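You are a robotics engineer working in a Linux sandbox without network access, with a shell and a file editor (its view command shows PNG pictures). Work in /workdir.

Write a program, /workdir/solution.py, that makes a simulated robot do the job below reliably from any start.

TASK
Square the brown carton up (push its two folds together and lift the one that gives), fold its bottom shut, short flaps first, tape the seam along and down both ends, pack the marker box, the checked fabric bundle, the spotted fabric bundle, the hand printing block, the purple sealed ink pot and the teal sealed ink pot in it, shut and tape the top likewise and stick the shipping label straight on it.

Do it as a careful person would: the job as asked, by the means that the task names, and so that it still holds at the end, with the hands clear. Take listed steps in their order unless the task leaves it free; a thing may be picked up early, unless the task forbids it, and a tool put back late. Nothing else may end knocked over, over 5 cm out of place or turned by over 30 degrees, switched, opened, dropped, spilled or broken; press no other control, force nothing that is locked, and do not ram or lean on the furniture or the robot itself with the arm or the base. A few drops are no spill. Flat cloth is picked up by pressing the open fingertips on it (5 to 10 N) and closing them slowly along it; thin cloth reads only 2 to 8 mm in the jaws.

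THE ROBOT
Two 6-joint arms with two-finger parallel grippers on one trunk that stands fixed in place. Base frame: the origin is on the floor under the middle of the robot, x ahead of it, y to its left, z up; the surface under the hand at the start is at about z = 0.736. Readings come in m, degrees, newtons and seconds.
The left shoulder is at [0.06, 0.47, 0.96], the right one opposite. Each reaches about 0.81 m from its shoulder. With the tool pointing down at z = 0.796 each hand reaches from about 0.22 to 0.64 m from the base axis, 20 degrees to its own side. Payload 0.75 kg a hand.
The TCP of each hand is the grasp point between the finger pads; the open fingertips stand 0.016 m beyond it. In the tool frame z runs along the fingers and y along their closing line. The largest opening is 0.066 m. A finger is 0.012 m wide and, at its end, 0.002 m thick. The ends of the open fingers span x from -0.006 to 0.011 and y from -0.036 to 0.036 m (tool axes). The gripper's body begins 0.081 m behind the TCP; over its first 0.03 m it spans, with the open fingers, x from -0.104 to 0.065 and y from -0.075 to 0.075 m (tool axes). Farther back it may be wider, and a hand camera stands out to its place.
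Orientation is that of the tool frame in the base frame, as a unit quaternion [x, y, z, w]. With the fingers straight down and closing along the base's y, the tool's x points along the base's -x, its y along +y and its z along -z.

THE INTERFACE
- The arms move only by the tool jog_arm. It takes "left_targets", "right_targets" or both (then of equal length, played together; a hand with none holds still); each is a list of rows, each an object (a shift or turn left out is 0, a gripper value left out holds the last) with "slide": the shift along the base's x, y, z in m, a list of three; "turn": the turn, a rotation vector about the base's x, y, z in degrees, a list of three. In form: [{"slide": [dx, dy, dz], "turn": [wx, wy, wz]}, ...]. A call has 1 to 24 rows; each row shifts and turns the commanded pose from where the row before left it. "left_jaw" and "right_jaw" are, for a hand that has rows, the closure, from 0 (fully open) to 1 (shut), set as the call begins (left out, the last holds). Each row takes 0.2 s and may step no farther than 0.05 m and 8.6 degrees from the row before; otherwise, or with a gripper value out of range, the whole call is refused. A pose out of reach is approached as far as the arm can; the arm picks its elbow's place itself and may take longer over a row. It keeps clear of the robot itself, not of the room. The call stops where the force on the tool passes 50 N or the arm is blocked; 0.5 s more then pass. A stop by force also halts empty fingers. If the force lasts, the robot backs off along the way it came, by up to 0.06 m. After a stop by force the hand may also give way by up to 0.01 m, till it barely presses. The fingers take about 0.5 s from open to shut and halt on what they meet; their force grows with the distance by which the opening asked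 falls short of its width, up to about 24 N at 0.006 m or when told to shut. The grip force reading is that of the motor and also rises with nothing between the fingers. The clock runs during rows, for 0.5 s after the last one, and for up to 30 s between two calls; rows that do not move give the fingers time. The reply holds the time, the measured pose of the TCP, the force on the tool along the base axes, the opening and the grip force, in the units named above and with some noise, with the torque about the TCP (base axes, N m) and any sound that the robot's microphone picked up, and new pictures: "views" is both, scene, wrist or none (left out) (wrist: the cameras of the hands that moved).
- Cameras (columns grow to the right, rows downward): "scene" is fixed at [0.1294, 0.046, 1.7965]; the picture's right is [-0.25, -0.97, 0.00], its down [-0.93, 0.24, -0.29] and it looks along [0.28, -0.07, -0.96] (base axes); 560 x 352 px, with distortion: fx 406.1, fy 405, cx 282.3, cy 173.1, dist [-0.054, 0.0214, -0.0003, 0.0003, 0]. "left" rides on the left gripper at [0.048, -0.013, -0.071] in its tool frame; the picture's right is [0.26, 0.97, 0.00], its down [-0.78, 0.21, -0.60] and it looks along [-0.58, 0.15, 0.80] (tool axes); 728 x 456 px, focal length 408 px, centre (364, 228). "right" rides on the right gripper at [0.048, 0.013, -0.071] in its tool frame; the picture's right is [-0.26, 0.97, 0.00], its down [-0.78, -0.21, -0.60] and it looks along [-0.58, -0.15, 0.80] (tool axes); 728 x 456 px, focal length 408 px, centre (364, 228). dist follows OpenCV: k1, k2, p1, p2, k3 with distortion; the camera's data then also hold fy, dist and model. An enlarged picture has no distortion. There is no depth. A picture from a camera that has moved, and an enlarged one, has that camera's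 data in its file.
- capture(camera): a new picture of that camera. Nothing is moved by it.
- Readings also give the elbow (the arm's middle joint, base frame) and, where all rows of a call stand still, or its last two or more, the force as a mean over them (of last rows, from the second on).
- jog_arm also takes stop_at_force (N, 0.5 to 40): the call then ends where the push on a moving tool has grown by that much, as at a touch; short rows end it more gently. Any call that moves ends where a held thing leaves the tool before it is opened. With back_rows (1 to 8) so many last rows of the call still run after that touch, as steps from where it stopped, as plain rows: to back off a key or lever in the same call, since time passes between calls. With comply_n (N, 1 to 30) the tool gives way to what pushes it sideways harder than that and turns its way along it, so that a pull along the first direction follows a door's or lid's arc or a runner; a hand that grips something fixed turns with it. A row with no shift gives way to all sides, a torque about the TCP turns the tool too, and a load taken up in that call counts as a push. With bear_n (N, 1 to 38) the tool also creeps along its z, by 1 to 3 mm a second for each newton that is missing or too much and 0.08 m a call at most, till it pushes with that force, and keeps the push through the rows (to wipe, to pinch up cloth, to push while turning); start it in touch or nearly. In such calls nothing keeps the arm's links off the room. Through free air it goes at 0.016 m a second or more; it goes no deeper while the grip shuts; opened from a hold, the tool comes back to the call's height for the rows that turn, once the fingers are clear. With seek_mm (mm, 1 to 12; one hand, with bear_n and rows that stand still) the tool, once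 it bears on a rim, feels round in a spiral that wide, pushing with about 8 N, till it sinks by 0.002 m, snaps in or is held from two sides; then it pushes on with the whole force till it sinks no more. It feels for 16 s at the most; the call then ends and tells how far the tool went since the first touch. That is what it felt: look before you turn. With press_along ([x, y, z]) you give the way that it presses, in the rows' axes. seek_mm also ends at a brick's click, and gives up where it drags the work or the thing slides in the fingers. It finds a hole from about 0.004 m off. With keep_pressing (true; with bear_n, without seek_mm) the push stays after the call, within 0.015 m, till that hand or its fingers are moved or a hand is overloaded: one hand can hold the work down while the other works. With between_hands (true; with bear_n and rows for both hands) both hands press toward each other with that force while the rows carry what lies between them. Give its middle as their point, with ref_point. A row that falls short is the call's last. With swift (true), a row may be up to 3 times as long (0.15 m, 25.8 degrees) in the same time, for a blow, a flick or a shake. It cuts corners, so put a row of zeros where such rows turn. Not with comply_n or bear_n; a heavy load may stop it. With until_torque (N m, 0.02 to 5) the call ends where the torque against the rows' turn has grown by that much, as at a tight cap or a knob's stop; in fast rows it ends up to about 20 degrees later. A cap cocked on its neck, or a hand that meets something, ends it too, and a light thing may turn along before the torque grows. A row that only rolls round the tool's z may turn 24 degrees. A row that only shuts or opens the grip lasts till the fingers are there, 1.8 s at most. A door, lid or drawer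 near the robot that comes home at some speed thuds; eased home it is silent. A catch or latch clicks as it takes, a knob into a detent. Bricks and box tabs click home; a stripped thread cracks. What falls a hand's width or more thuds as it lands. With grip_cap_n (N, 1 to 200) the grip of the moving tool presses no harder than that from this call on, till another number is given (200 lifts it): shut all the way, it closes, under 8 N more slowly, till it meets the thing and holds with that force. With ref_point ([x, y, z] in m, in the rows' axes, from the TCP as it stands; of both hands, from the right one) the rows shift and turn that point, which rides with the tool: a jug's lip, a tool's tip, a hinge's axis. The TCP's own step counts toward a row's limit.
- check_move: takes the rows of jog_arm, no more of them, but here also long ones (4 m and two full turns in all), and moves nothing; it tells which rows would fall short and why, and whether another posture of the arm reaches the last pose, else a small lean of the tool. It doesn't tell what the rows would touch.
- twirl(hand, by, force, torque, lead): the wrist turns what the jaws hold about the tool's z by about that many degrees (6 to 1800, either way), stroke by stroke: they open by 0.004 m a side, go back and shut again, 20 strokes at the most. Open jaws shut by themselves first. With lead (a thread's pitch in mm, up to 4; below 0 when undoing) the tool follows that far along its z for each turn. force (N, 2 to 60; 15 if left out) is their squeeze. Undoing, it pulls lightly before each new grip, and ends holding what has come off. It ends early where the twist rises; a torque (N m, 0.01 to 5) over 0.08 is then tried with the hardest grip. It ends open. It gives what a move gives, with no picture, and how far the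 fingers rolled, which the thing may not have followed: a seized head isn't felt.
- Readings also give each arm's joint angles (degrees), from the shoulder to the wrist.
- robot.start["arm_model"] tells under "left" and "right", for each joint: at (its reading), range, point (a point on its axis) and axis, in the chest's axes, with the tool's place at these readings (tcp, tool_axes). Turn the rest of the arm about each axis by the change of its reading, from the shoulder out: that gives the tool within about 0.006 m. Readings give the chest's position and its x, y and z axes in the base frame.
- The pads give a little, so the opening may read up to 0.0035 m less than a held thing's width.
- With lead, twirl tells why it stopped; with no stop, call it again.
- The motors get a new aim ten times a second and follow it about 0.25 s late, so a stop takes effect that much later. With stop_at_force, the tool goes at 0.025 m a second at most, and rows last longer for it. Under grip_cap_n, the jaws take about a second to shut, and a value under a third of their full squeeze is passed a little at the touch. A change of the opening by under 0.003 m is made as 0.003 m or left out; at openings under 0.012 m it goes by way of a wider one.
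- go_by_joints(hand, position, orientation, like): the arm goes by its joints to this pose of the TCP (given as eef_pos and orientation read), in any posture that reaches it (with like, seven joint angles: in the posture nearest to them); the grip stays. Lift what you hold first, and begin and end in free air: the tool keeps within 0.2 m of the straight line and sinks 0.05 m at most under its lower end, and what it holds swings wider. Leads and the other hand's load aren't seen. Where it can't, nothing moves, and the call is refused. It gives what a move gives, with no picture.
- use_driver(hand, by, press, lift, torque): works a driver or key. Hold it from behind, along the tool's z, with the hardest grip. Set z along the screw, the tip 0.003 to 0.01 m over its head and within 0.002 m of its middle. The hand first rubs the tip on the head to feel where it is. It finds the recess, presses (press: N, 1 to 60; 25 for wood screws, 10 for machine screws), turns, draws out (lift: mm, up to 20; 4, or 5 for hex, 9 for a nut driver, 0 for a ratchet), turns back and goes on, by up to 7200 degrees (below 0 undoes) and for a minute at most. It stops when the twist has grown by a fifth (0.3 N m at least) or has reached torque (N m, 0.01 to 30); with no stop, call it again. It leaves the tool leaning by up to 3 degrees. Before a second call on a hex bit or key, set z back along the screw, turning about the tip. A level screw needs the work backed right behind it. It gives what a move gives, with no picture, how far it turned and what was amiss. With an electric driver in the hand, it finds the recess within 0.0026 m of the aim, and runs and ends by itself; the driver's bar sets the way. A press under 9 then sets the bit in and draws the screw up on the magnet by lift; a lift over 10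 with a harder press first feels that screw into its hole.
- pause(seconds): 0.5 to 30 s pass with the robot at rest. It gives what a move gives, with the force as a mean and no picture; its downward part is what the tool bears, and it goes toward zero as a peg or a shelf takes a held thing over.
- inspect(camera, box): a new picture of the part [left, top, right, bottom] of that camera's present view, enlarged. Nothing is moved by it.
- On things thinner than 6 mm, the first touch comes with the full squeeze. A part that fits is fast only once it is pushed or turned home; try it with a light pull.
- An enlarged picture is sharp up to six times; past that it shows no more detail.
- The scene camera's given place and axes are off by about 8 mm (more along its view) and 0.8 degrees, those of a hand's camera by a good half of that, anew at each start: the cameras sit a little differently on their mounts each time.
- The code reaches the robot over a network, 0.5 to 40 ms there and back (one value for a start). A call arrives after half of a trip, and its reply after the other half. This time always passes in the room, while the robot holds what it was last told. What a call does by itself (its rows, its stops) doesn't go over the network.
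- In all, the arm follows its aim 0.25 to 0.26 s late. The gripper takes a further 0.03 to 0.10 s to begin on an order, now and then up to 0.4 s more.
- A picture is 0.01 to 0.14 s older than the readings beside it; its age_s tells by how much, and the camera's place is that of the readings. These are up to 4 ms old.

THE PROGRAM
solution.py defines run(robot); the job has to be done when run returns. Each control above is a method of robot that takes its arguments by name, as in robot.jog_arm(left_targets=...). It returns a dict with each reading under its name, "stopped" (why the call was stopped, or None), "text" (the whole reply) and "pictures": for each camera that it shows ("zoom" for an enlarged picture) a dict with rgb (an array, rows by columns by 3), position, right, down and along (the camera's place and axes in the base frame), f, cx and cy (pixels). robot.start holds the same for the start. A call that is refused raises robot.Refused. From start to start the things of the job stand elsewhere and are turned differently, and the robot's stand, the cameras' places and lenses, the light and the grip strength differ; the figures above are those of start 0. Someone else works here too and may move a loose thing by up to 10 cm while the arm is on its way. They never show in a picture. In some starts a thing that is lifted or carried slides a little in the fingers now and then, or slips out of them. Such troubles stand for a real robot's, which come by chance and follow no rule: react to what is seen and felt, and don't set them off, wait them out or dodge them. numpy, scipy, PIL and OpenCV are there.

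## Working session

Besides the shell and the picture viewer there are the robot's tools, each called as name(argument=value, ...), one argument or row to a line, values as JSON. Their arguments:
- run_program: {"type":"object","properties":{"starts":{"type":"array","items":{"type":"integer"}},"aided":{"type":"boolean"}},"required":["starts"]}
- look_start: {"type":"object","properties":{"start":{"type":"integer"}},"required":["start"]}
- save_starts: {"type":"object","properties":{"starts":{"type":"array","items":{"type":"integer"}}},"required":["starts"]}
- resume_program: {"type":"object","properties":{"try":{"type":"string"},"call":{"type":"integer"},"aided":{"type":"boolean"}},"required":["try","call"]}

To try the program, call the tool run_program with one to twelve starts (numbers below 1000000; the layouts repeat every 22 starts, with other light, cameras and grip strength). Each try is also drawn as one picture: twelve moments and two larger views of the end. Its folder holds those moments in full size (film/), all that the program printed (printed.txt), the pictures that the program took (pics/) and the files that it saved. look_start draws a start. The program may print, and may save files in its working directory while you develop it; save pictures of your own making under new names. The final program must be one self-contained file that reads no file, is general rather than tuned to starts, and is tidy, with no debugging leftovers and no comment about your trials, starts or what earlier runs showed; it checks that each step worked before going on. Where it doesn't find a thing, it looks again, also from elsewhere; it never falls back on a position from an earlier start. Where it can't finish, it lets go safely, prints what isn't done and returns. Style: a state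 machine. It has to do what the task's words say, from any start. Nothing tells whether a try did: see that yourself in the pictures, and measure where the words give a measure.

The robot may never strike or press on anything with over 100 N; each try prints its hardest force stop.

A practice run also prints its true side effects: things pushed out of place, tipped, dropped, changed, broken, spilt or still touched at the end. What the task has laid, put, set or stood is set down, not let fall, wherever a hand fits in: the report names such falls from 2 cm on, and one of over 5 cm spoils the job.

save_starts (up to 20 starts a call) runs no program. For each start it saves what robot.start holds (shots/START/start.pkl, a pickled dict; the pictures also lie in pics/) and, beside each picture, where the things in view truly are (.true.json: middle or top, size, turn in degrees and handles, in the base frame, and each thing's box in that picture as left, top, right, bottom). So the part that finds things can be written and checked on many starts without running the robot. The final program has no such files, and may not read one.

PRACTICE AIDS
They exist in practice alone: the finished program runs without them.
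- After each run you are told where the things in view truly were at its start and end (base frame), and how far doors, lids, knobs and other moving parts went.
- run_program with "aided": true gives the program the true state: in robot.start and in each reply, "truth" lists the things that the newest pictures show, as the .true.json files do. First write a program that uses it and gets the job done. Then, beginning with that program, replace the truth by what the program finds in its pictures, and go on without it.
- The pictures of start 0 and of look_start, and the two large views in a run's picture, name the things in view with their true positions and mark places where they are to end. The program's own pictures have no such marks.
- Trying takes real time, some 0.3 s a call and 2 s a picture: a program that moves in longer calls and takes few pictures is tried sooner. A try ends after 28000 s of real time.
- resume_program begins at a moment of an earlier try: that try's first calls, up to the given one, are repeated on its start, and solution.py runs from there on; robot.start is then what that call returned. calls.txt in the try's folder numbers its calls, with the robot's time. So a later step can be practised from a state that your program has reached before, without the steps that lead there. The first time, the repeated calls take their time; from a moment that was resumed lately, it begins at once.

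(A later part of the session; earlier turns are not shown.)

```bash
cd /workdir; for f in mk.sh hooks.py lib.py sheet.sh c2.py col.py gun.py sq.py s4.py b0.py b1.py; do echo "#### $f"; cat dev/$f; done
```

```text
#### mk.sh
#!/bin/bash
cd /workdir/dev; cat ../src/*.py hooks.py "$@" > ../solution.py
#### hooks.py


import pickle, os, time
np.set_printoptions(precision=4,suppress=True,linewidth=200)
_call=Rig.call
LOG=[]
def _logged(self,control,**kw):
    r=_call(self,control,**kw)
    LOG.append(dict(n=len(LOG)+1,name=control,kw=kw,goal={a.name:a.goal_q for a in self.arms},aim={a.name:tuple(a.aim) for a in self.arms},err={a.name:a.error for a in self.arms},scene_err=self.scene_error,more={a.name:(a.trim.copy(),a.driven.copy(),a.push.copy()) for a in self.arms},strain={a.name:a.strain for a in self.arms},pp={a.name:a.push_point for a in self.arms},tw={a.name:a.twist for a in self.arms},q={a.name:a.read_q for a in self.arms},
        r={k:v for k,v in r.items() if k!='pictures'},pics={k:{a:b for a,b in v.items() if a!='rgb'} for k,v in (r.get('pictures') or {}).items()}))
    if r.get('stopped'): print(len(LOG),'STOPPED',r['stopped'][:150])
    t=r.get('text','')
    for line in t.split('\n'):
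        if ('heard' in line and 'rip' not in line) or 'short' in line: print(len(LOG),'NOTE',line[:150])
    return r
Rig.call=_logged
def savelog(): pickle.dump(LOG,open('log.pkl','wb'))
def show(rig,tag,*arms):
    for a in arms or rig.arms:
        print(f'{len(LOG):3d} {tag} {a.name[0]}',a.pose.p.round(3),'e',np.round((a.pose.p-a.goal.p)*1000,1),np.round(turn_of(a.pose.R@a.goal.R.T),1),'F',np.round(rig.reply[a.name+'_ft_force']),'op',round(a.opening*1000,1))
def truths():
    for e in LOG[::-1]:
        if e['r'].get('truth'): return e['r']['truth']
    return START['truth']
def truth(name):
    for e in LOG[::-1]+[dict(r=START)]:
        for t in e['r'].get('truth') or []:
            if t['name']==name: return t
def brief(*keys):
    o=[]
    for t in truths():
        if any(k in t['name'] for k in keys):
            n=t['name'].replace('brown carton','c').replace('bottom','b').replace('top','t').replace(' flap','')
            if 'now' in t: o.append(f"{n}={t['now']:.0f}")
            elif 'centre' in t: o.append(f"{n} {t.get('centre')} y{t.get('yaw')} t{t.get('tilt')}")
    print('     ',len(LOG),'; '.join(o))
def snap(rig,name,centre,radius=0.2):
    v=rig.overlook(np.asarray(centre,float),radius); cv2.imwrite(f's{len(LOG):03d}_{name}.png',v.rgb[:,:,::-1]); return v
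def wsnap(rig,name,arm):
    v=rig.look(arm); cv2.imwrite(f's{len(LOG):03d}_{name}.png',v.rgb[:,:,::-1]); return v
def load_cal(rig,start):
    e=pickle.load(open(f'/workdir/cal/{start}.pkl','rb'))
    rig.left.error,rig.right.error,rig.scene_error=e[:12],e[12:24],e[24:]
    for a in rig.arms: a.rest()
def restore(rig,run,n):
    import glob
    log=pickle.load(open(glob.glob(f'/workdir/runs/{run:03d}_*/log.pkl')[0],'rb'))
    extra=LOG[:]; LOG[:]=log[:n]+extra
    e=[x for x in log[:n] if 'aim' in x][-1]
    for a in rig.arms:
        a.error=e['err'][a.name]; a.aim=Pose(*e['aim'][a.name]); a.goal_q=e['goal'][a.name]
        if 'more' in e: a.trim,a.driven,a.push=e['more'][a.name]
        if 'strain' in e: a.strain=e['strain'][a.name]
        if 'pp' in e: a.push_point=e['pp'][a.name]
        if 'tw' in e: a.twist=e['tw'][a.name]
    rig.scene_error=e['scene_err']
def run(robot):
    global START
    START=robot.start
    if 'scene' not in (robot.start.get('pictures') or {}) or 'left_eef_pos' not in robot.start:
        r=robot.pause(seconds=0.5); LOG.append(dict(n=1,name='pause',r={},pics={}))
        r['pictures']=robot.capture(camera='scene')['pictures']; LOG.append(dict(n=1,name='capture',r={},pics={}))
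        robot.start.update(r)
    try: main(robot)
    finally: savelog()
#### lib.py
import glob as _g
exec(''.join(open(f).read() for f in sorted(_g.glob('/workdir/src/*.py'))))
import json,pickle,glob,os,sys,time
np.set_printoptions(precision=4,suppress=True,linewidth=200)
def rundir(n,start=None): return glob.glob(f'/workdir/runs/{int(n):03d}_start{"*" if start is None else start}')[0]
def getlog(n,start=None): return pickle.load(open(rundir(n,start)+'/log.pkl','rb'))
def out(im,name='m'): cv2.imwrite(f'/workdir/tmp/{name}.png',np.ascontiguousarray(im[:,:,::-1]))
def loadpic(f):
    f=f[:-4] if f.endswith('.png') else f
    p=json.load(open(f+'.json'))
    p={k:(np.array(v) if isinstance(v,list) else v) for k,v in p.items()}
    p['rgb']=cv2.imread(f+'.png')[:,:,::-1].copy()
    return p
def tile(ims,cols):
    h=max(i.shape[0] for i in ims);w=max(i.shape[1] for i in ims)
    ims=[np.pad(i,((0,h-i.shape[0]),(0,w-i.shape[1]),(0,0))) for i in ims]
    while len(ims)%cols: ims.append(np.zeros_like(ims[0]))
    return np.vstack([np.hstack(ims[i:i+cols]) for i in range(0,len(ims),cols)])
#### sheet.sh
#!/bin/bash
# sheet.sh cols height [run] [glob]
cd /workdir; d=${3:-$(ls -dt runs/* | head -1)}; rm -f tmp/m.png; python3 montage.py tmp/m.png ${1:-3} ${2:-330} $d/${4:-s*}.png 2>/dev/null
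#### c2.py

def calibrate(rig):
    for a in rig.arms: rig.go_by_joints(a,PARKED)
    shots=survey(rig,SURVEY)
    t=time.time(); errors,counts=adjust(shots)
    print('cal %.1f s'%(time.time()-t),counts.astype(int)); print(np.round(errors[:6],1),np.round(errors[12:18],1))
    pickle.dump([(s.picture,s.side,s.q) for s in shots],open('shots.pkl','wb')); pickle.dump(errors,open('errors.pkl','wb'))
    rig.left.error,rig.right.error,rig.scene_error=errors[:12],errors[12:24],errors[24:]
    for a in rig.arms: a.goal_q=a.goal_q+a.error[:6]
def main(robot):
    rig=Rig(robot); calibrate(rig); L,R=rig.arms
    snap(rig,'carton',(0.42,0,0.74),0.25); snap(rig,'items',(0.48,0.3,0.75),0.22); snap(rig,'gun',(0.46,-0.38,0.76),0.25)
    def gun():
        t=truth('red tape gun'); return t
    t=gun(); print('gun',t['centre'],t['yaw'],t['tilt'],'label',truth('shipping label')['centre'],truth('shipping label')['yaw'],'carton',truth('brown carton')['centre'],truth('brown carton')['yaw'])
    for tilt,a in ((12,-0.178),(25,-0.172),(-12,-0.186),(40,-0.168)):
        t=gun(); G=gun_lying(t['centre'],t['yaw']); T=gun_grasp(G,tilt,a)
        try:
            rig.swing({R:T.moved(UP*0.12)},jaws={R:0.35}); rig.move({R:T.moved(UP*0.04)}); rig.settle(R); rig.move({R:T},speed=0.05)
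        except Trouble as e: print(e); continue
        rig.grip({R:1}); op=R.opening
        rig.move({R:T.moved(UP*0.05)},speed=0.05); rig.move({R:T.moved(UP*0.12)},speed=0.1); rig.call('pause',seconds=4)
        rig.overlook(R.pose.p,0.2); u=gun(); P=R.pose.then(T.inverse())
        print(tilt,a,'op %.1f %.1f'%(op*1000,R.opening*1000),'F',rig.reply['right_grip_force'],'tilt',u['tilt'],'yaw',u['yaw']-t['yaw'],np.round((np.array(u['centre'])-P.at(*t['centre']))@G.R*1000))
        rig.move({R:T},speed=0.06); rig.grip({R:0.35}); rig.move({R:T.moved(UP*0.12)}); rig.overlook(T.p,0.2)
#### col.py
exec(open('/workdir/dev/lib.py').read()); exec(open('/workdir/dev/gun.py').read())
def seg(a,b,r,n): return [np.r_[np.array(a)*(1-s)+np.array(b)*s,r] for s in np.linspace(0,1,n)]
def hand_spheres(op=0.0):
    s=[]
    for sg in (1,-1):
        for z,r in ((0.01,0.005),(-0.005,0.008),(-0.025,0.012),(-0.05,0.017),(-0.07,0.02)): s.append([0.002,sg*(op/2+r*0.6),z,r])
    s+=seg((0,-0.06,-0.097),(0,0.06,-0.097),0.022,6)+seg((0,0,-0.12),(0,0,-0.2),0.034,4)
    s+=seg((-0.03,0,-0.125),(-0.06,0,-0.115),0.018,2)+[[-0.08,0,-0.105,0.03],[0.05,0,-0.08,0.018]]
    return np.array(s)
def arm_spheres(side,q,op=0.0):
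    tool,axes,pts=linkage(side,q); h=hand_spheres(op)
    el,wr=pts[2],pts[3]
    return np.vstack([np.c_[tool.points(h[:,:3]),h[:,3]],seg(pts[1],el,0.035,6),seg(el,el+0.6*(wr-el),0.025,6),seg(el+0.65*(wr-el),wr,0.04,4)])
GS=np.array(seg((0,0,-0.015),(0,0,0.015),0.014,3)+seg((-0.03,0.01,0),(-0.06,0.03,0),0.028,2)+[[-0.1045+0.03*cos(a),0.059+0.03*sin(a),0,0.034] for a in range(0,360,45)]+seg((-0.17,0.034,0),(-0.28,0.034,0),0.02,7))
def gun_spheres(G): return np.c_[G.points(GS[:,:3]),GS[:,3]]
def gap(A,B): return (np.linalg.norm(A[:,None,:3]-B[None,:,:3],axis=2)-A[:,None,3]-B[None,:,3]).min()
def box_gap(A,S,lo,hi):
    p=S.local(A[:,:3]); d=np.maximum(np.array(lo)-p,p-np.array(hi))
    return (np.linalg.norm(np.maximum(d,0),axis=1)+np.minimum(d.max(1),0)-A[:,3]).min()
#### gun.py

def gun_lying(centre,yaw):
    R=rot(UP,yaw); return Pose(np.asarray(centre,float)+R@vec(0.1415,-0.0505,0),R)
def gun_upright(roller,travel,lean=0):
    a=-UP*cos(lean)-travel*sin(lean); b=-travel*cos(lean)+UP*sin(lean)
    return Pose(np.asarray(roller,float),np.column_stack([a,b,np.cross(a,b)]))
def gun_grasp(G,tilt=25,a=-0.172):
    return tip_at(G.at(a,0.034,-0.023),pitched(G.R[:,0],tilt),x=0.0025)
def aim_camera(arm,target,dist,direction,tilt,roll=0):
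    R=pitched(direction,tilt)@rot(UP,roll)
    cam=vec(0.048,-0.013*arm.side,-0.071); along=vec(-0.58,0.15*arm.side,0.80); down=vec(-0.78,0.21*arm.side,-0.6)
    d=unit(along-0.24*down)
    return Pose(target-R@(cam+d*dist),R)
#### sq.py

def wall():
    w=[x['now'] if 'back' not in x['name'] else 180-x['now'] for x in truths() if x['name'].endswith('wall')]; return w[0] if w else -1
def straddle(K,u,th,gap=0,lift=0):
    be=atan2(0.17*sin(th),0.24+0.17*cos(th)); al=th-be
    h=np.interp(th,[2,20],[0,1]); b2=be*h; a2=th-b2
    out=[]
    for inw,corner,up,lo in ((-u,K+0.24*(u*cos(b2)+UP*sin(b2)),a2,b2),(u,K+0.17*(-u*cos(a2)+UP*sin(a2)),b2,a2)):
        de=np.interp(th,[2,45,90],[12,14,25]); t=up+de
        s1=np.interp(th,[22,45],[0,1])*0.066*sin(de)/sin(th)
        off=np.interp(th,[22,45],[0,0.0035])
        tip=corner+(inw*cos(lo)-UP*sin(lo))*s1+(-inw*sin(lo)-UP*cos(lo))*off-inw*gap+UP*(lift+np.interp(th,[2,20],[0.0012 if inw[1]>0 else -0.0012,0]))
        if s1>0: tip=tip-inw*off*(1/sin(th/2)-0)*0
        sg=np.sign(inw[1])
        out.append(tip_at(tip,frame(inw*sin(t)-UP*cos(t),(inw*cos(t)+UP*sin(t))*sg),x=0.0025,y=-0.033*sg))
    return out
#### s4.py

def wall():
    w=[x['now'] if 'back' not in x['name'] else 180-x['now'] for x in truths() if x['name'].endswith('wall')]; return w[0] if w else -1
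def straddle(K,u,th,gap=0,lift=0):
    be=atan2(0.17*sin(th),0.24+0.17*cos(th)); al=th-be
    h=np.interp(th,[2,20],[0,1]); b2=be*h; a2=th-b2
    out=[]
    for inw,corner,up,lo in ((-u,K+0.24*(u*cos(b2)+UP*sin(b2)),a2,b2),(u,K+0.17*(-u*cos(a2)+UP*sin(a2)),b2,a2)):
        de=np.interp(th,[2,45,90],[12,14,25]); t=up+de
        s1=np.interp(th,[22,45],[0,1])*0.066*sin(de)/sin(th)
        off=np.interp(th,[22,45],[0,0.0035])
        tip=corner+(inw*cos(lo)-UP*sin(lo))*s1+(-inw*sin(lo)-UP*cos(lo))*off-inw*gap+UP*(lift+np.interp(th,[2,20],[0.0012 if inw[1]>0 else -0.0012,0]))
        if s1>0: tip=tip-inw*off*(1/sin(th/2)-0)*0
        sg=np.sign(inw[1])
        out.append(tip_at(tip,frame(inw*sin(t)-UP*cos(t),(inw*cos(t)+UP*sin(t))*sg),x=0.0025,y=-0.033*sg))
    return out
def main(robot):
    rig=Rig(robot); load_cal(rig,0); L,R=rig.arms
    for a in rig.arms: rig.go_by_joints(a,PARKED)
    c=truth('brown carton'); C=np.array(c['centre']); C[2]=c['foot_top_z'][0]
    v=heading(c['yaw']+90-0.4); u=np.cross(UP,v)
    K=C-v*0.005-u*0.12+UP*0.0035
    def stat():
        t=truth('brown carton')
        print(len(LOG),'th',np.round(state),'true',wall(),t['centre'],t['yaw'],t['tilt'],'dist %.3f %.3f'%(norm(L.pose.p-R.pose.p),norm(L.goal.p-R.goal.p)))
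    state=[2,0]
    def go(th,f,n=3):
        for k,s in enumerate(np.linspace(state,[th,f],n+1)[1:]):
            a,b=straddle(K,u,s[0]); L.push=-u*s[1]; R.push=u*s[1]
            rig.move({L:a,R:b},speed=0.06,**({'views':'scene'} if k==n-1 else {}))
        state[:]=th,f; stat()
    a,b=straddle(K,u,2,0.006)
    rig.swing({L:a.moved(UP*0.12),R:b.moved(UP*0.12)},jaws={L:0,R:0})
    rig.move({L:a.moved(UP*0.01),R:b.moved(UP*0.01)},speed=0.1); rig.settle(L,R)
    rig.move({L:a,R:b},speed=0.03)
    a,b=straddle(K,u,2,-0.002); rig.move({L:a,R:b},speed=0.02)
    go(2,19); go(10,19); go(22,10)
    if wall()<10: return
    go(45,4); snap(rig,'a',K+UP*0.1); go(70,4); 
    for top in (95,115,135):
        go(top,4); snap(rig,'a',K+UP*0.1)
        for th in range(top-15,30,-15):
            go(th,0,1)
            if wall()>th+8: snap(rig,'b',K+UP*0.1); break
        go(state[0],4)
    L.push=R.push=np.zeros(3)
    rig.move({R:R.goal.moved(-u*0.08+UP*0.02),L:L.goal.moved(u*0.08+UP*0.02)},speed=0.05,views='scene'); stat()
    rig.call('pause',seconds=10); snap(rig,'free',K+UP*0.1); stat()
#### b0.py

HL,HW,WALL,FLAP,BOARD=0.12,0.085,0.101,0.0855,0.0035
def cstat(tag=''):
    t=truth('brown carton'); print(len(LOG),tag,'th',wall(),t['centre'],t['yaw'],t['tilt'],' '.join(f"{x['name'].split()[2][0]}{x['name'].split()[3][0]}={x['now']:.0f}" for x in truths() if 'flap' in x['name']))
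def pinch_local(bend,gamma=30,depth=0.04,y=-0.04):
    P=tip_at(vec(HW+BOARD/2,y,WALL+2*FLAP-depth),frame(vec(0,sin(gamma),-cos(gamma)),X),x=0.0025)
    return P.swung(vec(HW,0,WALL+FLAP),Y,-bend)
def corners(th):
    w=vec(-sin(th),cos(th),0)*2*HW
    c=np.array([vec(HW,HL,0),vec(HW,-HL,0),vec(HW,-HL,0)+w,vec(HW,HL,0)+w])
    return np.vstack([c,c+UP*(WALL+2*FLAP)])
def stand_track(q0,S0,S1,th,table,n=36):
    c=corners(th); m=c.mean(0); out=[]
    q1=joints_for(-1,S1.moved(UP*0.012).then(pinch_local(8)))[0]
    for s in np.linspace(0,1,n+1)[1:]:
        q=q0+(q1-q0)*s; G=pinch_local(np.interp(s,[0,0.3,1],[-18,10,8])).inverse()
        want=S0.at(*m)*(1-s)+S1.at(*m)*s; low=table+np.interp(s,[0,0.2,0.5,1],[0.003,0.003,0.02,0.012])
        def miss(a):
            S=tool_pose(-1,np.r_[a,q[3:]]).then(G)
            return np.r_[(S.at(*m)-want)[:2],S.points(c)[:,2].min()-low]
        if s<=1/n: off=None
        sol=optimize.least_squares(miss,q[:3]).x-q[:3]
        out.append(np.r_[q[:3]+sol,q[3:]])
    return out
def on_flap(S,hinge,inward,phi,r,tilt,direction=None,y=0.0,gap=0.0):
    """tool pose with fingertips on the outer face of a flap at angle phi, r from its hinge"""
    along=UP*cos(phi)+inward*sin(phi); out=UP*sin(phi)-inward*cos(phi)
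    A=pitched(inward if direction is None else direction,tilt)
    reach=abs(A[:,0]@out)*0.006
    return S.then(tip_at(hinge+along*r+out*(BOARD+reach+gap),A,x=0.0025,y=y))
def fork(S,hinge,inward,phi,r,A,gap=0.0,opening=0.066):
    """tool (axes A in the box frame, closing line along inward) whose outer fingertip lies on the flap"""
    along=UP*cos(phi)+inward*sin(phi); out=UP*sin(phi)-inward*cos(phi)
    reach=abs(A[:,0]@out)*0.006+abs(A[:,1]@out)*0.0012
    return S.then(tip_at(hinge+along*r+out*(BOARD+reach+gap),A,x=0.0025,y=-np.sign(A[:,1]@inward)*(opening/2+0.0012)))
def true_tube(table):
    c=truth('brown carton'); th=wall(); R=rot(UP,c['yaw']+90)
    p=np.array(c['centre'])+R@vec(BOARD/2+HW*sin(th),-HW*cos(th),0); p[2]=table
    return Pose(p,R),th
def end_frames(S,th):
    """frames in which the left and the right wall stand as in a square box"""
    R=S.R@rot(UP,th-90)
    return [Pose(S.at(0,s*HL,0)-R@vec(0,s*HL,0),R) for s in (1,-1)]
#### b1.py

def main(robot):
    rig=Rig(robot); restore(rig,23,64); L,R=rig.arms
    rig.move({L:L.goal.moved(UP*0.12),R:R.goal.moved(UP*0.14)})
    rig.swing({L:PARKED,R:PARKED},views='scene'); cstat()
    table=0.736; th=36.4; c=truth('brown carton'); v=heading(c['yaw']+90); u=np.cross(UP,v)
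    B=np.array(c['centre']); B[2]=table+BOARD; B=B+2*HW*(-u*cos(th)+UP*sin(th))
    S0=Pose(B-UP*HW+v*(FLAP+WALL/2),np.column_stack([UP,u,-v]))
    S1=Pose(vec(0.42,-0.09,table),rot(UP,25))
    P=S0.then(pinch_local(-28)); P=P.moved(UP*(B[2]+0.002-P.at(0,0,0)[2]))
    pre=P.moved(-P.R[:,2]*0.055)
    q,m=joints_for(-1,pre.moved(UP*0.1),vec(70,20,130,45,-50,80)); print(q,m)
    rig.go_by_joints(R,q); show(rig,'gbj',R); rig.grip({R:0.15,L:1}); rig.move({R:pre}); wsnap(rig,'pre',R); rig.move({R:P},speed=0.08); wsnap(rig,'in',R)
    rig.grip({R:1},views='scene'); show(rig,'grip',R); cstat()
    rig.move({R:S0.then(pinch_local(-18))},speed=0.05)
    path=stand_track(R.goal_q,S0,S1,44,table)
    for k in (slice(0,22),slice(22,36)):
        rig.cross(R,path[k],views='scene'); cstat(); print(R.q.round(),R.goal_q.round()); snap(rig,'st',S1.p+UP*0.15,0.25)
    rig.settle(R)
    rig.move({R:S1.then(pinch_local(2))},speed=0.03,views='scene'); cstat(); show(rig,'down',R); snap(rig,'down',S1.p+UP*0.15,0.25)
    print([ (t['name'],t['centre']) for t in truths() if 'wall' in t['name']], S1.at(HW,0,0.136))
```

```bash
cd /workdir; for f in f0.py f3.py t0.py t4.py t5.py t3.py l1.py l2.py; do echo "#### $f"; cat dev/$f; done; for r in 046 047 049; do echo "#### run $r"; sed -n '/^def main/,$p' runs/${r}_start0/solution.py; done
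```

```text
#### f0.py

class Flap:
    def __init__(s,S,H,inward):
        s.inward=S.R@inward; short=abs(inward[1])>0.5
        s.hinge=S.at(0,0,H-BOARD*short)-s.inward*(HL if short else HW); s.across=S.R@(X if short else Y); s.size=1 if short else 1.45
        s.axis=np.cross(UP,s.inward)
    def out(s,phi): return UP*sin(phi)-s.inward*cos(phi)
    def point(s,phi,r,t): return s.hinge+s.across*t+r*(UP*cos(phi)+s.inward*sin(phi))+BOARD*s.out(phi)
def flaps(S,H): return [Flap(S,H,d) for d in (-Y,Y,-X,X)]
def touching(point,out,A,y=0.0,gap=0.0):
    return tip_at(point+out*(0.006*abs(A[:,0]@out)+0.0012*abs(A[:,1]@out)+gap),A,x=0.0025,y=y)
class Stroke:
    def __init__(s,arm,flap,r,t,axes,y=0.0):
        s.arm,s.flap,s.r,s.t,s.axes,s.y=arm,flap,r,t,axes,y; s.wedge=0
    def pose(s,phi,gap=0): return touching(s.flap.point(phi,s.r,s.t),s.flap.out(phi),s.axes(phi),s.y,gap+np.interp(phi,[0,28],[s.wedge,0]))
    def force(s,phi): return np.interp(phi,[0,5,22,55,75,90],[0,0.15,0.27,0.33,0.33,0.27])*s.flap.size/s.r
    def push(s,phi): return -s.force(phi)*s.flap.out(phi)
STR=[1.0]
def bend(rig,strokes,angles,after=None,brace=None):
    for phi in angles:
        for s in strokes: s.arm.push_point=vec(0.0025,s.y,0.016); s.arm.push=s.push(phi)*STR[0]
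        ways={s.arm:-s.flap.out(phi) for s in strokes}; goals={s.arm:s.pose(phi) for s in strokes}
        if brace:
            brace.push=-level(s.arm.push); brace.push_point=brace.goal.local(s.flap.point(phi,s.r,s.t)); goals[brace]=brace.goal; ways[brace]=level(s.flap.out(phi))
        rig.move(goals,speed=0.04)
        lack=sum(a.lag()@n for a,n in ways.items())/(0.001+sum(a.give(n) for a,n in ways.items()))
        print(len(LOG),round(phi),'%.2f'%STR[0],*[np.round(-a.lag()@rot(UP,13)*1000) for a in ways])
        STR[0]=np.clip(STR[0]+0.6*lack/s.force(max(phi,20)),0.5,1.7)
        if after: after(phi)
#### f3.py

def main(robot):
    rig=Rig(robot); restore(rig,49,137); L,R=rig.arms; table=0.736; H=WALL+FLAP
    snap(rig,'start',vec(0.39,-0.1,0.93),0.2)
    S,th=true_tube(table); lf,rf,bf,ff=flaps(S,H)
    print(S.p,bearing(S.R[:,0]),th)
    def see(tag,name=None):
        snap(rig,name or str(tag),S.p+UP*0.2,0.2); cstat(tag); T=true_tube(table)[0]; print('    box',np.round(S.local(T.p)*1000)[:2],round(bearing(T.R[:,0])-bearing(S.R[:,0])))
    sb=Stroke(R,bf,0.062,-0.05,lambda p:pitched(S.R@heading(90+p/6),55))
    sb.wedge=0.014; P=sb.pose(0,0.012); rig.move({R:[P.moved(S.R@vec(0,-0.06,0.04)),P]},speed=0.08); rig.move({R:sb.pose(0,0.002)},speed=0.04); see('fork'); print(R.q)
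    STR[0]=1.1
    bend(rig,[sb],(15,30,45),None,L); see('b45')
    bend(rig,[sb],(60,75,90),None,L); see('b90')
    R.relax(-UP*18); L.relax(); rig.hold(L,R,rows=2); show(rig,'press')
    P=L.goal; rig.move({L:P.swung(ff.hinge,ff.axis,-22)},speed=0.05); rig.grip({L:0.45}); see('open')
    P=L.goal; rig.move({L:P.moved(-P.R[:,2]*0.09)},speed=0.08); see('out')
    sf=Stroke(L,ff,0.066,0.05,lambda p:pitched(-S.R@Y,35),y=-0.019)
    rig.move({L:[sf.pose(15,0.01).moved(S.R@vec(0,0.04,0.04)),sf.pose(15,0.01)]},speed=0.08); print(L.q)
    STR[0]=0.7; bend(rig,[sf],(30,45),None,None); see('f45')
    STR[0]=1.1; bend(rig,[sf],(60,75,90),None,None); see('f90')
    L.relax(-UP*15); R.relax(); rig.hold(L,R,rows=2); rig.move({R:R.goal.moved(S.R@vec(0,-0.06,0.08))}); see('held'); show(rig,'held',L)
#### t0.py

def setup(robot,run,call,H=WALL+FLAP):
    global rig,L,R,S,table,TOP
    rig=Rig(robot); restore(rig,run,call); L,R=rig.arms; table=0.736; TOP=H+0.0015
    rig.overlook(vec(0.39,-0.1,0.93),0.2)
    S,th=true_tube(table); print(S.p,bearing(S.R[:,0]),th)
def see(tag,name=None):
    snap(rig,name or str(tag),S.p+UP*TOP,0.2); cstat(tag); T=true_tube(table)[0]; print('    box',np.round(S.local(T.p)*1000)[:2],round(bearing(T.R[:,0])-bearing(S.R[:,0])))
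G=gun_lying((0.459,-0.341,0.765),4)
TG=gun_grasp(G,12,-0.178); HG=TG.inverse().then(G.swung(TG.p,G.R[:,1],1))
HG=HG.then(Pose(vec(-0.004,0,-0.008),np.eye(3)))
END=HL+BOARD; RR=0.012
def tool(y,z,lean,x=0,skew=0): return S.then(gun_upright(vec(x,y+0.024*sin(skew),TOP+z),heading(90+skew),lean)).then(HG.inverse())
def roller(tag):
    P=S.inverse().then(R.pose.then(HG)); print(len(LOG),tag,'roller',np.round((P.p-UP*TOP)*1000,1),'lean',round(atan2(-P.R[1,0],-P.R[2,0]),1),'op',round(R.opening*1000,1),'q2',round(R.q[2]),'F',np.round(rig.reply['right_ft_force']@S.R),'roll Nm %.2f'%roll_torque(),rig.reply.get('heard',''))
def gunerr():
    t=truth('red tape gun'); print('   gun err',np.round((np.array(t['centre'])-R.pose.then(HG).at(-0.1415,0.0505,0))@S.R*1000),t['yaw'],t['tilt'],[x['name'] for x in truths() if 'tape' in x['name']])
def go(y,z,lean,F=(0,0,0),speed=0.04,x=0,skew=0):
    R.push_point=HG.p; R.push=S.R@vec(*F); rig.move({R:tool(y,z,lean,x,skew)},speed=speed)
def fix_droop():
    global HG
    d=truth('red tape gun')['tilt']-90; HG=HG.swung(vec(0,0,0),HG.R[:,1],d); print('droop more',d)
def roll_torque():
    qa=joints_for(-1,R.aim,R.read_q)[0]; load=weight_torques(-1,R.q); d=qa-R.read_q+Arm.SAG[0]+Arm.SAG[1]*load
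    return np.radians(d[5])*9.5
def put_gun():
    T=G.then(HG.inverse())
    rig.swing({R:T.moved(UP*0.3)},speed=0.12); wsnap(rig,'flat',R); gunerr(); rig.move({R:T.moved(UP*0.03)}); rig.settle(R); rig.move({R:T},speed=0.03); rig.grip({R:0.35}); rig.move({R:T.moved(UP*0.2)})
def wall_look(name='wall'):
    P=aim_camera(R,S.at(0,-END,TOP-0.03),0.2,heading(bearing(S.R[:,1])-25),25); rig.swing({R:P},jaws={R:0}); wsnap(rig,name,R)
def rectify(v,o,u,w,name,W=0.2,Hh=0.13):
    a,b=np.meshgrid(np.arange(-W/2,W/2,0.0004),np.arange(-0.01,Hh,0.0004)); px=v.project(o+a[...,None]*u+b[...,None]*w).astype(np.float32)
    im=cv2.remap(v.rgb,px[...,0],px[...,1],cv2.INTER_LINEAR); im=(255*(im/255.)**0.6).astype(np.uint8)
    for k in range(0,13): im[25+25*k,:30 if k%2==0 else 15]=255
    cv2.imwrite(f's{len(LOG):03d}_{name}.png',im[:,:,::-1])
#### t4.py

TG=gun_grasp(G,39,-0.170); HG=TG.inverse().then(G)
def ripped(): return 'rip' in (rig.reply.get('heard') or '')
def main(robot):
    setup(robot,51,168); T=TG
    qg=joints_for(-1,T.moved(UP*0.04),vec(20,20,140,30,-25,-10))[0]
    mid=np.r_[joints_for(-1,T.moved(UP*0.25))[0][:3],qg[3:]]
    rig.move({R:R.goal.moved(vec(-0.05,-0.1,0.05))},jaws={R:0.35}); print(R.q,mid)
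    rig.go_by_joints(R,mid); rig.swing({R:qg}); rig.settle(R); rig.move({R:T},speed=0.05)
    rig.grip({R:1}); show(rig,'grip',R); print(R.q)
    rig.move({R:T.moved(UP*0.03)},speed=0.05); wsnap(rig,'held',R)
    rig.swing({R:mid},speed=0.12)
    U=tool(-0.12,0.05,-5); q,m=joints_for(-1,U,vec(30,-15,105,160,-40,30)); print(q,m,R.q)
    rig.swing({R:q},speed=0.1); rig.settle(R); see('up'); wsnap(rig,'l',L); wsnap(rig,'r',R); gunerr()
    Y0=-END-RR
    go(Y0-0.012,0.02,-5); go(Y0-0.008,-0.075,-5); rig.settle(R); roller('near')
    for z in (-0.075,-0.05,-0.03,-0.012):
        for f in (0,2,3.5,5):
            go(Y0,z,-5,(0,f,0)); 
            if ripped(): break
        roller(f'z {z} f {f}')
    go(Y0-0.002,0.018,-5); go(-0.108,0.018,-5)
    for y in (-0.108,-0.09):
        for f in (0,2,4,6,8):
            go(y,RR,-5,(0,0,-f))
            if ripped(): break
        roller(f'y {y} f {f}')
    for y in np.arange(-0.07,0.02,0.02): go(y,RR,-8,(0,0,-5)); roller('y')
    see('half'); wsnap(rig,'l',L); gunerr()
#### t5.py

TG=gun_grasp(G,39,-0.170); HG=TG.inverse().then(G).then(Pose(vec(-0.004,0,-0.008),np.eye(3)))
def ripped(): return 'rip' in (rig.reply.get('heard') or '')
def main(robot):
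    setup(robot,64,224)
    L.relax(); rig.move({L:L.goal.moved(UP*0.01)},speed=0.03); rig.move({L:L.goal.moved(S.R@vec(0,0.05,0.05))})
    P=S.then(touching(vec(0.066,0.088,TOP),UP,pitched(heading(-128),63))); rig.move({L:P.moved(UP*0.02)},jaws={L:1}); rig.settle(L); rig.move({L:P},speed=0.04); L.push=-UP*14; rig.hold(L)
    for y in np.arange(0.03,0.115,0.02): go(y,RR,-8,(0,0,-5)); roller('y')
    Y1=END+RR; sk=42
    go(0.11,0.02,0,skew=10); go(Y1+0.003,0.02,20,skew=sk); go(Y1+0.003,0.0,52,skew=sk); rig.settle(R); see('corner')
    for z in (-0.011,-0.03,-0.05):
        for f in (2,4,5.5,7,8.5):
            go(Y1,z,55,(0,-f,0),skew=sk)
            if ripped(): break
        roller(f'z {z} f {f}')
    see('far'); gunerr(); wsnap(rig,'r',R)
#### t3.py

def ripped(): return 'rip' in (rig.reply.get('heard') or '')
def main(robot):
    setup(robot,61,260)
    Y1=END+RR; sk=20
    for z in (-0.011,-0.03,-0.05):
        for f in (5.5,7,8.5):
            go(Y1,z,55,(0,-f,0),skew=sk); roller(f'z {z} f {f}')
            if ripped(): break
    see('far'); gunerr()
    go(Y1,-0.045,40,(0,-2,0),skew=sk); roller('cut')
    go(Y1+0.015,-0.05,30,skew=sk); go(Y1+0.015,0.03,25,skew=sk); go(0.05,0.12,0,speed=0.1); go(-0.1,0.12,0,speed=0.1); roller('away')
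    L.relax(); rig.move({L:L.goal.moved(S.R@vec(0,0.05,0.05))},speed=0.05)
    snap(rig,'g',R.pose.p); gunerr(); put_gun()
    P=aim_camera(L,S.at(0,END,TOP-0.04),0.22,heading(bearing(-S.R[:,1])+5),25); rig.swing({L:P},jaws={L:0}); v=wsnap(rig,'lw',L); rectify(v,S.at(0,END,TOP),S.R[:,0],-UP,'lwr')
    P=aim_camera(R,S.at(0,-END,TOP-0.03),0.2,heading(bearing(S.R[:,1])-25),25); rig.swing({R:P},jaws={R:0}); v=wsnap(rig,'rw',R); rectify(v,S.at(0,-END,TOP),S.R[:,0],-UP,'rwr')
    see('done')
#### l1.py

def main(robot):
    setup(robot,62,293)
    def lab(tag):
        t=truth('shipping label'); print(len(LOG),tag,t['centre'],t['yaw'],t['tilt'],t['foot_top_z'],'op',R.opening,rig.reply.get('heard'))
    rig.swing({L:PARKED,R:PARKED},jaws={L:1,R:0.6})
    B=Pose(vec(0.425,-0.494,0.811),np.eye(3))
    A=pitched(heading(55),78)@rot(UP,90)
    if A[0,0]<0: A=A@rot(UP,180)
    T=B.then(tip_at(vec(-0.044,-0.018,0),A)); pre=T.moved(-heading(55)*0.045)
    q,m=joints_for(-1,pre.moved(UP*0.06),vec(-40,0,140,-90,60,0)); print(q,m,joints_for(-1,T,q))
    rig.go_by_joints(R,q); rig.move({R:pre}); rig.settle(R); wsnap(rig,'pre',R); rig.move({R:T},speed=0.04); rig.settle(R); wsnap(rig,'in',R); snap(rig,'in',B.p,0.12)
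    rig.grip({R:1},views='scene'); lab('grip')
    rig.move({R:T.moved(vec(-0.01,0,0.01))},speed=0.02); show(rig,'pull',R)
    rig.move({R:T.moved(vec(-0.02,0,0.05))},speed=0.04); show(rig,'pull',R); wsnap(rig,'up',R); snap(rig,'up',B.p,0.12); lab('up')
    rig.move({R:T.moved(vec(-0.0,0,0.2))},speed=0.08); wsnap(rig,'high',R); snap(rig,'high',B.p+UP*0.2,0.12); lab('high'); print(R.q)
#### l2.py

def main(robot):
    setup(robot,68,313)
    def lab(tag):
        snap(rig,tag,B.p,0.13); t=truth('shipping label'); print(len(LOG),tag,np.round(B.local(t['centre'])*1000),t['yaw'],t['tilt'],t['foot_top_z'],'op',R.opening,rig.reply.get('heard'))
    A=pitched(heading(55),78)@rot(UP,90)
    if A[0,0]<0: A=A@rot(UP,180)
    B=S.then(Pose(vec(-0.03,0,TOP),rot(UP,-52)))
    T=B.then(tip_at(vec(-0.044,-0.018,0),A))
    rig.move({R:R.goal.moved(UP*0.05)}); q,m=joints_for(-1,T.moved(UP*0.12),R.q); print(q,m,joints_for(-1,T,q))
    rig.swing({R:q}); rig.move({R:T.moved(UP*0.065+B.R[:,0]*0.016)}); rig.settle(R); lab('over'); wsnap(rig,'r',R)
    for h,d in ((0.045,0.013),(0.025,0.004),(0.01,0.0005)):
        rig.move({R:T.moved(UP*h+B.R[:,0]*d)},speed=0.03); lab('h%d'%(h*1000))
    wsnap(rig,'r',R)
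    rig.grip({R:0.85}); lab('open'); rig.move({R:R.goal.moved(-level(T.R[:,2])*0.05)},speed=0.03); lab('out'); wsnap(rig,'r',R)
#### run 046
def main(robot):
    rig=Rig(robot); restore(rig,31,85); L,R=rig.arms; table=0.736; H=WALL+FLAP
    S=Pose(vec(0.385,-0.11,table),rot(UP,13)); STR[0]=1.3
    def see(tag,name=None):
        snap(rig,name or str(tag),S.p+UP*0.2,0.2); cstat(tag); T=true_tube(table)[0]; print('    box',np.round(S.local(T.p)*1000)[:2],round(bearing(T.R[:,0])-bearing(S.R[:,0])))
    P=S.then(pinch_local(2)); rig.move({R:[R.goal.moved(UP*0.01),P.moved(UP*0.01),P,P.moved(S.R@vec(0.006,0,-0.006))]},speed=0.04); S=S.moved(S.R@vec(0.008,0,0))
    lf,rf,bf,ff=flaps(S,H)
    sl=Stroke(L,lf,0.057,0.034,lambda p:rot(lf.out(p),10)@pitched(lf.inward,46))
    corner=S.at(HW,HL,0); P=sl.pose(0); tip=P.at(0,-0.026,0.016)
    arc=[P.moved(corner+rot(UP,th-90)@(tip-corner)-tip) for th in range(0,91,15)]
    rig.swing({L:arc[0].moved(UP*0.07)},jaws={L:0.24})
    R.relax(); rig.move({L:arc,R:[R.goal]*len(arc)},speed=0.07)
    bend(rig,[sl],(14,28,42),None,R); see('first')
    R.relax(); L.relax(L.push*vec(0.3,0.3,1)); rig.hold(L,R,rows=2)
    rig.grip({R:0.3}); rig.move({R:[R.goal.moved(S.R@vec(0,-0.035,0.06)),R.goal.moved(S.R@vec(-0.03,-0.1,0.07))]},speed=0.08)
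    see('free'); S,th=true_tube(table); lf,rf,bf,ff=flaps(S,H); rf=Flap(end_frames(S,th)[1],H,Y)
    sr=Stroke(R,rf,0.052,HW+BOARD/2-0.029,lambda p:pitched(S.R@Y,52),y=0.029)
    P=sr.pose(0,0.02); rig.swing({R:P.moved(UP*0.07)},jaws={R:0.15}); rig.move({R:[P,sr.pose(0,0.003)]},speed=0.08)
    L.push=sl.push(42)*STR[0]*vec(0.6,0.6,1)
    bend(rig,[sr],(14,28,42)); see('second')
    bend(rig,[sl,sr],(54,66,78,89)); see('both')
    R.push_point=vec(0.0025,0,0.016)
    rig.grip({R:1}); see('pinch'); show(rig,'pinch',R); P=R.goal
    for a in (20,42):
        rig.move({R:P.swung(bf.hinge,bf.axis,a)},speed=0.04); see(a); show(rig,'lev',R)
    wsnap(rig,'l',L); wsnap(rig,'r',R)
#### run 047
def main(robot):
    rig=Rig(robot); restore(rig,46,93); L,R=rig.arms; table=0.736; H=WALL+FLAP
    S=Pose(vec(0.385,-0.11,table),rot(UP,13)); STR[0]=1.3; S=S.moved(S.R@vec(0.008,0,0))
    def see(tag,name=None):
        snap(rig,name or str(tag),S.p+UP*0.2,0.2); cstat(tag); T=true_tube(table)[0]; print('    box',np.round(S.local(T.p)*1000)[:2],round(bearing(T.R[:,0])-bearing(S.R[:,0])))
    lf,rf,bf,ff=flaps(S,H)
    sl=Stroke(L,lf,0.057,0.034,lambda p:rot(lf.out(p),10)@pitched(lf.inward,46))
    bend(rig,[sl],(56,70,84),None,R); see('first')
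    R.relax(); L.relax(); rig.move({L:[sl.pose(60),sl.pose(30),sl.pose(10)],R:[R.goal]*3},speed=0.06); rig.settle(R); see('off')
    S,th=true_tube(table); lf,rf,bf,ff=flaps(S,H); lf=Flap(end_frames(S,th)[0],H,-Y); rf=Flap(end_frames(S,th)[1],H,Y)
    sl=Stroke(L,lf,0.052,HW+BOARD/2-0.026,lambda p:pitched(-S.R@Y,52),y=-0.026)
    rig.move({L:[L.goal.moved(S.R@Y*0.03),sl.pose(0,0.015)]},jaws={L:0.24}); rig.move({L:[sl.pose(15),sl.pose(35)]},speed=0.06)
    k=STR[0]; STR[0]=0.7; bend(rig,[sl],(55,72,88),None,R); STR[0]=k
    R.relax(); L.relax(-UP*3); rig.hold(L,R); see('again')
    rig.grip({L:1}); show(rig,'pinch',L); see('pinch')
    rig.grip({R:0.3}); rig.move({R:[R.goal.moved(S.R@vec(0,-0.035,0.06)),R.goal.moved(S.R@vec(-0.03,-0.1,0.07))]},speed=0.08)
    sr=Stroke(R,rf,0.068,0.025,lambda p:pitched(S.R@Y,55))
    P=sr.pose(0,0.02); rig.swing({R:P.moved(UP*0.05)},jaws={R:1}); rig.move({R:[P,sr.pose(0,0.003)]},speed=0.08)
    bend(rig,[sr],(15,30,45),None,L); see('second')
    bend(rig,[sr],(60,75,89),None,L); L.relax(); rig.hold(L); see('both'); P=L.goal
    for a in (42,):
        rig.move({L:[P.swung(bf.hinge,bf.axis,b) for b in (a/2,a)]},speed=0.04); see(a); show(rig,'lev',L)
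    wsnap(rig,'r',R)
#### run 049
def main(robot):
    rig=Rig(robot); restore(rig,48,118); L,R=rig.arms; table=0.736; H=WALL+FLAP
    STR[0]=1.25
    snap(rig,'start',vec(0.39,-0.1,0.93),0.2)
    S,th=true_tube(table); lf,rf,bf,ff=flaps(S,H); lf=Flap(end_frames(S,th)[0],H,-Y); rf=Flap(end_frames(S,th)[1],H,Y)
    print(S.p,bearing(S.R[:,0]),th)
    def see(tag,name=None):
        snap(rig,name or str(tag),S.p+UP*0.2,0.2); cstat(tag); T=true_tube(table)[0]; print('    box',np.round(S.local(T.p)*1000)[:2],round(bearing(T.R[:,0])-bearing(S.R[:,0])))
    sr=Stroke(R,rf,0.06,0.02,lambda p:pitched(S.R@Y,60))
    P=sr.pose(0,0.02); rig.swing({R:P.moved(UP*0.05)},jaws={R:1}); rig.move({R:[P,sr.pose(0,0.003)]},speed=0.08)
    bend(rig,[sr],(15,30,45,60,75,90),None,L); L.relax(); rig.hold(L); see('both'); P=L.goal
    L.push_point=P.local(ff.hinge); L.push=-UP*6; L.twist=ff.axis*0.5
    rig.move({L:P.swung(ff.hinge,ff.axis,20)},speed=0.04); show(rig,'lev',L); L.twist=ff.axis*0.6
    rig.move({L:P.swung(ff.hinge,ff.axis,42)},speed=0.04); see(42); show(rig,'lev',L)
    R.relax(); rig.move({R:[R.goal.moved(S.R@vec(0,-0.01,0.03)),R.goal.moved(S.R@vec(0,-0.08,0.08))]},speed=0.08); see('off')
    sb=Stroke(R,bf,0.068,-0.045,lambda p:pitched(S.R@Y,55),y=-0.019)
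    P=sb.pose(0,0.012); rig.move({R:[P.moved(S.R@vec(0,-0.09,0.02)),P]},jaws={R:0.45},speed=0.08); rig.move({R:sb.pose(0,0.002)},speed=0.04); see('fork')
    STR[0]=1.2
    bend(rig,[sb],(15,30,45),None,L); see('b45')
    bend(rig,[sb],(60,75,90),None,L); see('b90')
    wsnap(rig,'r',R); wsnap(rig,'l',L)
```

View /workdir/start0/pics/000_scene.png

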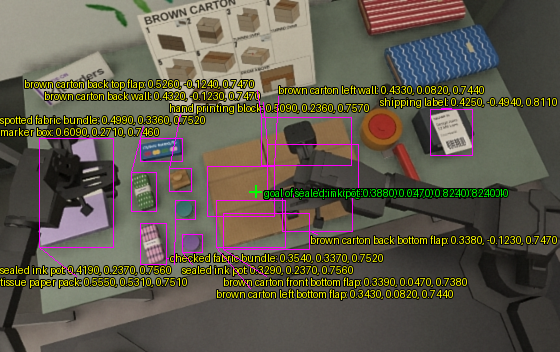

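```bash
cd /workdir; ls runs | tail -30; ls runs/051_start0 runs/062_start0 runs/063_start1; cat montage.py; python3 - <<'E'
import json
t=json.load(open('/workdir/shots/0/pics/000_scene.true.json'))
for x in (t if isinstance(t,list) else t.get('things',t)): print(x)
E
```

```text
044_start0
045_start0
046_start0
047_start0
048_start0
049_start0
050_start0
051_start0
052_start0
053_start0
054_start0
055_start0
056_start0
057_start0
058_start0
059_start0
060_start0
061_start0
062_start0
063_start1
063_start2
063_start3
063_start4
064_start0
065_start0
066_start0
067_start0
068_start0
069_start0
070_start0
runs/051_start0:
calls.txt
film
film.png
log.pkl
pics
printed.txt
s140_start.png
s143_fork.png
s147_b45.png
s151_b90.png
s155_open.png
s157_out.png
s161_f45.png
s165_f90.png
s168_held.png
solution.py

runs/062_start0:
calls.txt
film
film.png
log.pkl
pics
printed.txt
s273_far.png
s280_g.png
s283_flat.png
s290_lw.png
s290_lwr.png
s292_rw.png
s292_rwr.png
s293_done.png
solution.py

runs/063_start1:
calls.txt
errors.pkl
film
film.png
log.pkl
pics
printed.txt
s042_carton.png
s043_items.png
s044_gun.png
shots.pkl
solution.py
import sys, cv2, numpy as np
out=sys.argv[1]; cols=int(sys.argv[2]); h=int(sys.argv[3])
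ims=[]
for f in sys.argv[4:]:
    im=cv2.imread(f)
    if im is None: print('missing',f); continue
    im=cv2.resize(im,(int(im.shape[1]*h/im.shape[0]),h),interpolation=cv2.INTER_AREA if h<im.shape[0] else cv2.INTER_CUBIC)
    cv2.putText(im,f.split('/')[-1][:-4],(4,16),cv2.FONT_HERSHEY_SIMPLEX,0.55,(0,255,255),2)
    ims.append(im)
w=max(i.shape[1] for i in ims)
ims=[np.pad(i,((0,0),(0,w-i.shape[1]),(0,0))) for i in ims]
while len(ims)%cols: ims.append(np.zeros_like(ims[0]))
cv2.imwrite(out,np.vstack([np.hstack(ims[i:i+cols]) for i in range(0,len(ims),cols)]))
{'name': 'brown carton', 'centre': [0.433, 0.046, 0.738], 'size': [0.24, 0.101, 0.004], 'yaw': -90.0, 'tilt': 0, 'foot_top_z': [0.736, 0.739]}
{'name': 'marker box', 'centre': [0.609, 0.271, 0.746], 'size': [0.11, 0.045, 0.02], 'yaw': -94.0, 'tilt': 0, 'foot_top_z': [0.736, 0.756], 'box': [140, 138, 182, 161]}
{'name': 'brown carton inside', 'top': [0.388, 0.047, 0.824], 'size': [0.228, 0.158], 'yaw': -90.0}
{'name': 'checked fabric bundle', 'centre': [0.354, 0.337, 0.752], 'size': [0.042, 0.1, 0.032], 'yaw': -85.0, 'tilt': 0, 'foot_top_z': [0.736, 0.768], 'box': [140, 223, 166, 264]}
{'name': 'spotted fabric bundle', 'centre': [0.499, 0.336, 0.752], 'size': [0.042, 0.1, 0.032], 'yaw': -85.0, 'tilt': 0, 'foot_top_z': [0.736, 0.768], 'box': [131, 172, 156, 211]}
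{'name': 'hand printing block', 'centre': [0.509, 0.236, 0.757], 'size': [0.048, 0.048, 0.043], 'yaw': -82.0, 'tilt': 0, 'foot_top_z': [0.736, 0.779], 'box': [169, 168, 191, 191]}
{'name': 'sealed ink pot', 'centre': [0.329, 0.237, 0.756], 'size': [0.044, 0.044, 0.041], 'yaw': -70.0, 'tilt': 0, 'foot_top_z': [0.736, 0.777], 'box': [182, 234, 202, 252]}
{'name': 'sealed ink pot', 'centre': [0.419, 0.237, 0.756], 'size': [0.044, 0.044, 0.041], 'yaw': -70.0, 'tilt': 0, 'foot_top_z': [0.736, 0.777], 'box': [175, 200, 195, 219]}
{'name': 'shipping label', 'centre': [0.425, -0.494, 0.811], 'size': [0.076, 0.114, 0.0], 'yaw': -90.0, 'tilt': 0, 'foot_top_z': [0.81, 0.812], 'box': [430, 109, 472, 155]}
{'name': 'brown carton back bottom flap', 'centre': [0.338, -0.123, 0.747], 'handles': [[0.303, -0.162, 0.747]], 'moves': 'turns', 'axis': [-0.01, -1.0, 0.0], 'pivot': [0.381, -0.123, 0.747], 'now': 0.0, 'shut_open': [90.0, 0.0], 'box': [282, 195, 352, 231]}
{'name': 'brown carton front bottom flap', 'centre': [0.339, 0.047, 0.738], 'handles': [[0.304, 0.086, 0.738]], 'moves': 'turns', 'axis': [0.01, 1.0, 0.0], 'pivot': [0.382, 0.047, 0.738], 'now': 0.0, 'shut_open': [90.0, 0.0], 'box': [223, 213, 309, 249]}
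{'name': 'brown carton left bottom flap', 'centre': [0.343, 0.082, 0.744], 'handles': [[0.308, 0.055, 0.745]], 'moves': 'turns', 'axis': [-0.01, -1.0, 0.03], 'pivot': [0.386, 0.082, 0.744], 'now': 0.0, 'shut_open': [90.0, 0.0], 'box': [216, 200, 285, 247]}
{'name': 'brown carton back wall', 'centre': [0.432, -0.123, 0.747], 'moves': 'turns', 'axis': [-1.0, 0.01, 0.0], 'pivot': [0.431, -0.243, 0.745], 'now': 178.0, 'shut_open': [90.0, 0.0], 'box': [267, 144, 358, 196]}
{'name': 'tissue paper pack', 'centre': [0.555, 0.531, 0.751], 'size': [0.18, 0.26, 0.03], 'yaw': -88.0, 'tilt': 0, 'foot_top_z': [0.736, 0.766], 'box': [39, 138, 113, 247]}
{'name': 'brown carton left wall', 'centre': [0.433, 0.082, 0.744], 'moves': 'turns', 'axis': [-1.0, 0.01, 0.0], 'pivot': [0.433, -0.003, 0.746], 'now': 2.0, 'shut_open': [90.0, 0.0], 'box': [207, 166, 274, 216]}
{'name': 'brown carton back top flap', 'centre': [0.526, -0.124, 0.747], 'handles': [[0.561, -0.124, 0.747]], 'moves': 'turns', 'axis': [0.01, 1.0, 0.0], 'pivot': [0.483, -0.124, 0.747], 'now': 0.0, 'shut_open': [90.0, 0.0], 'box': [261, 117, 351, 165]}
```

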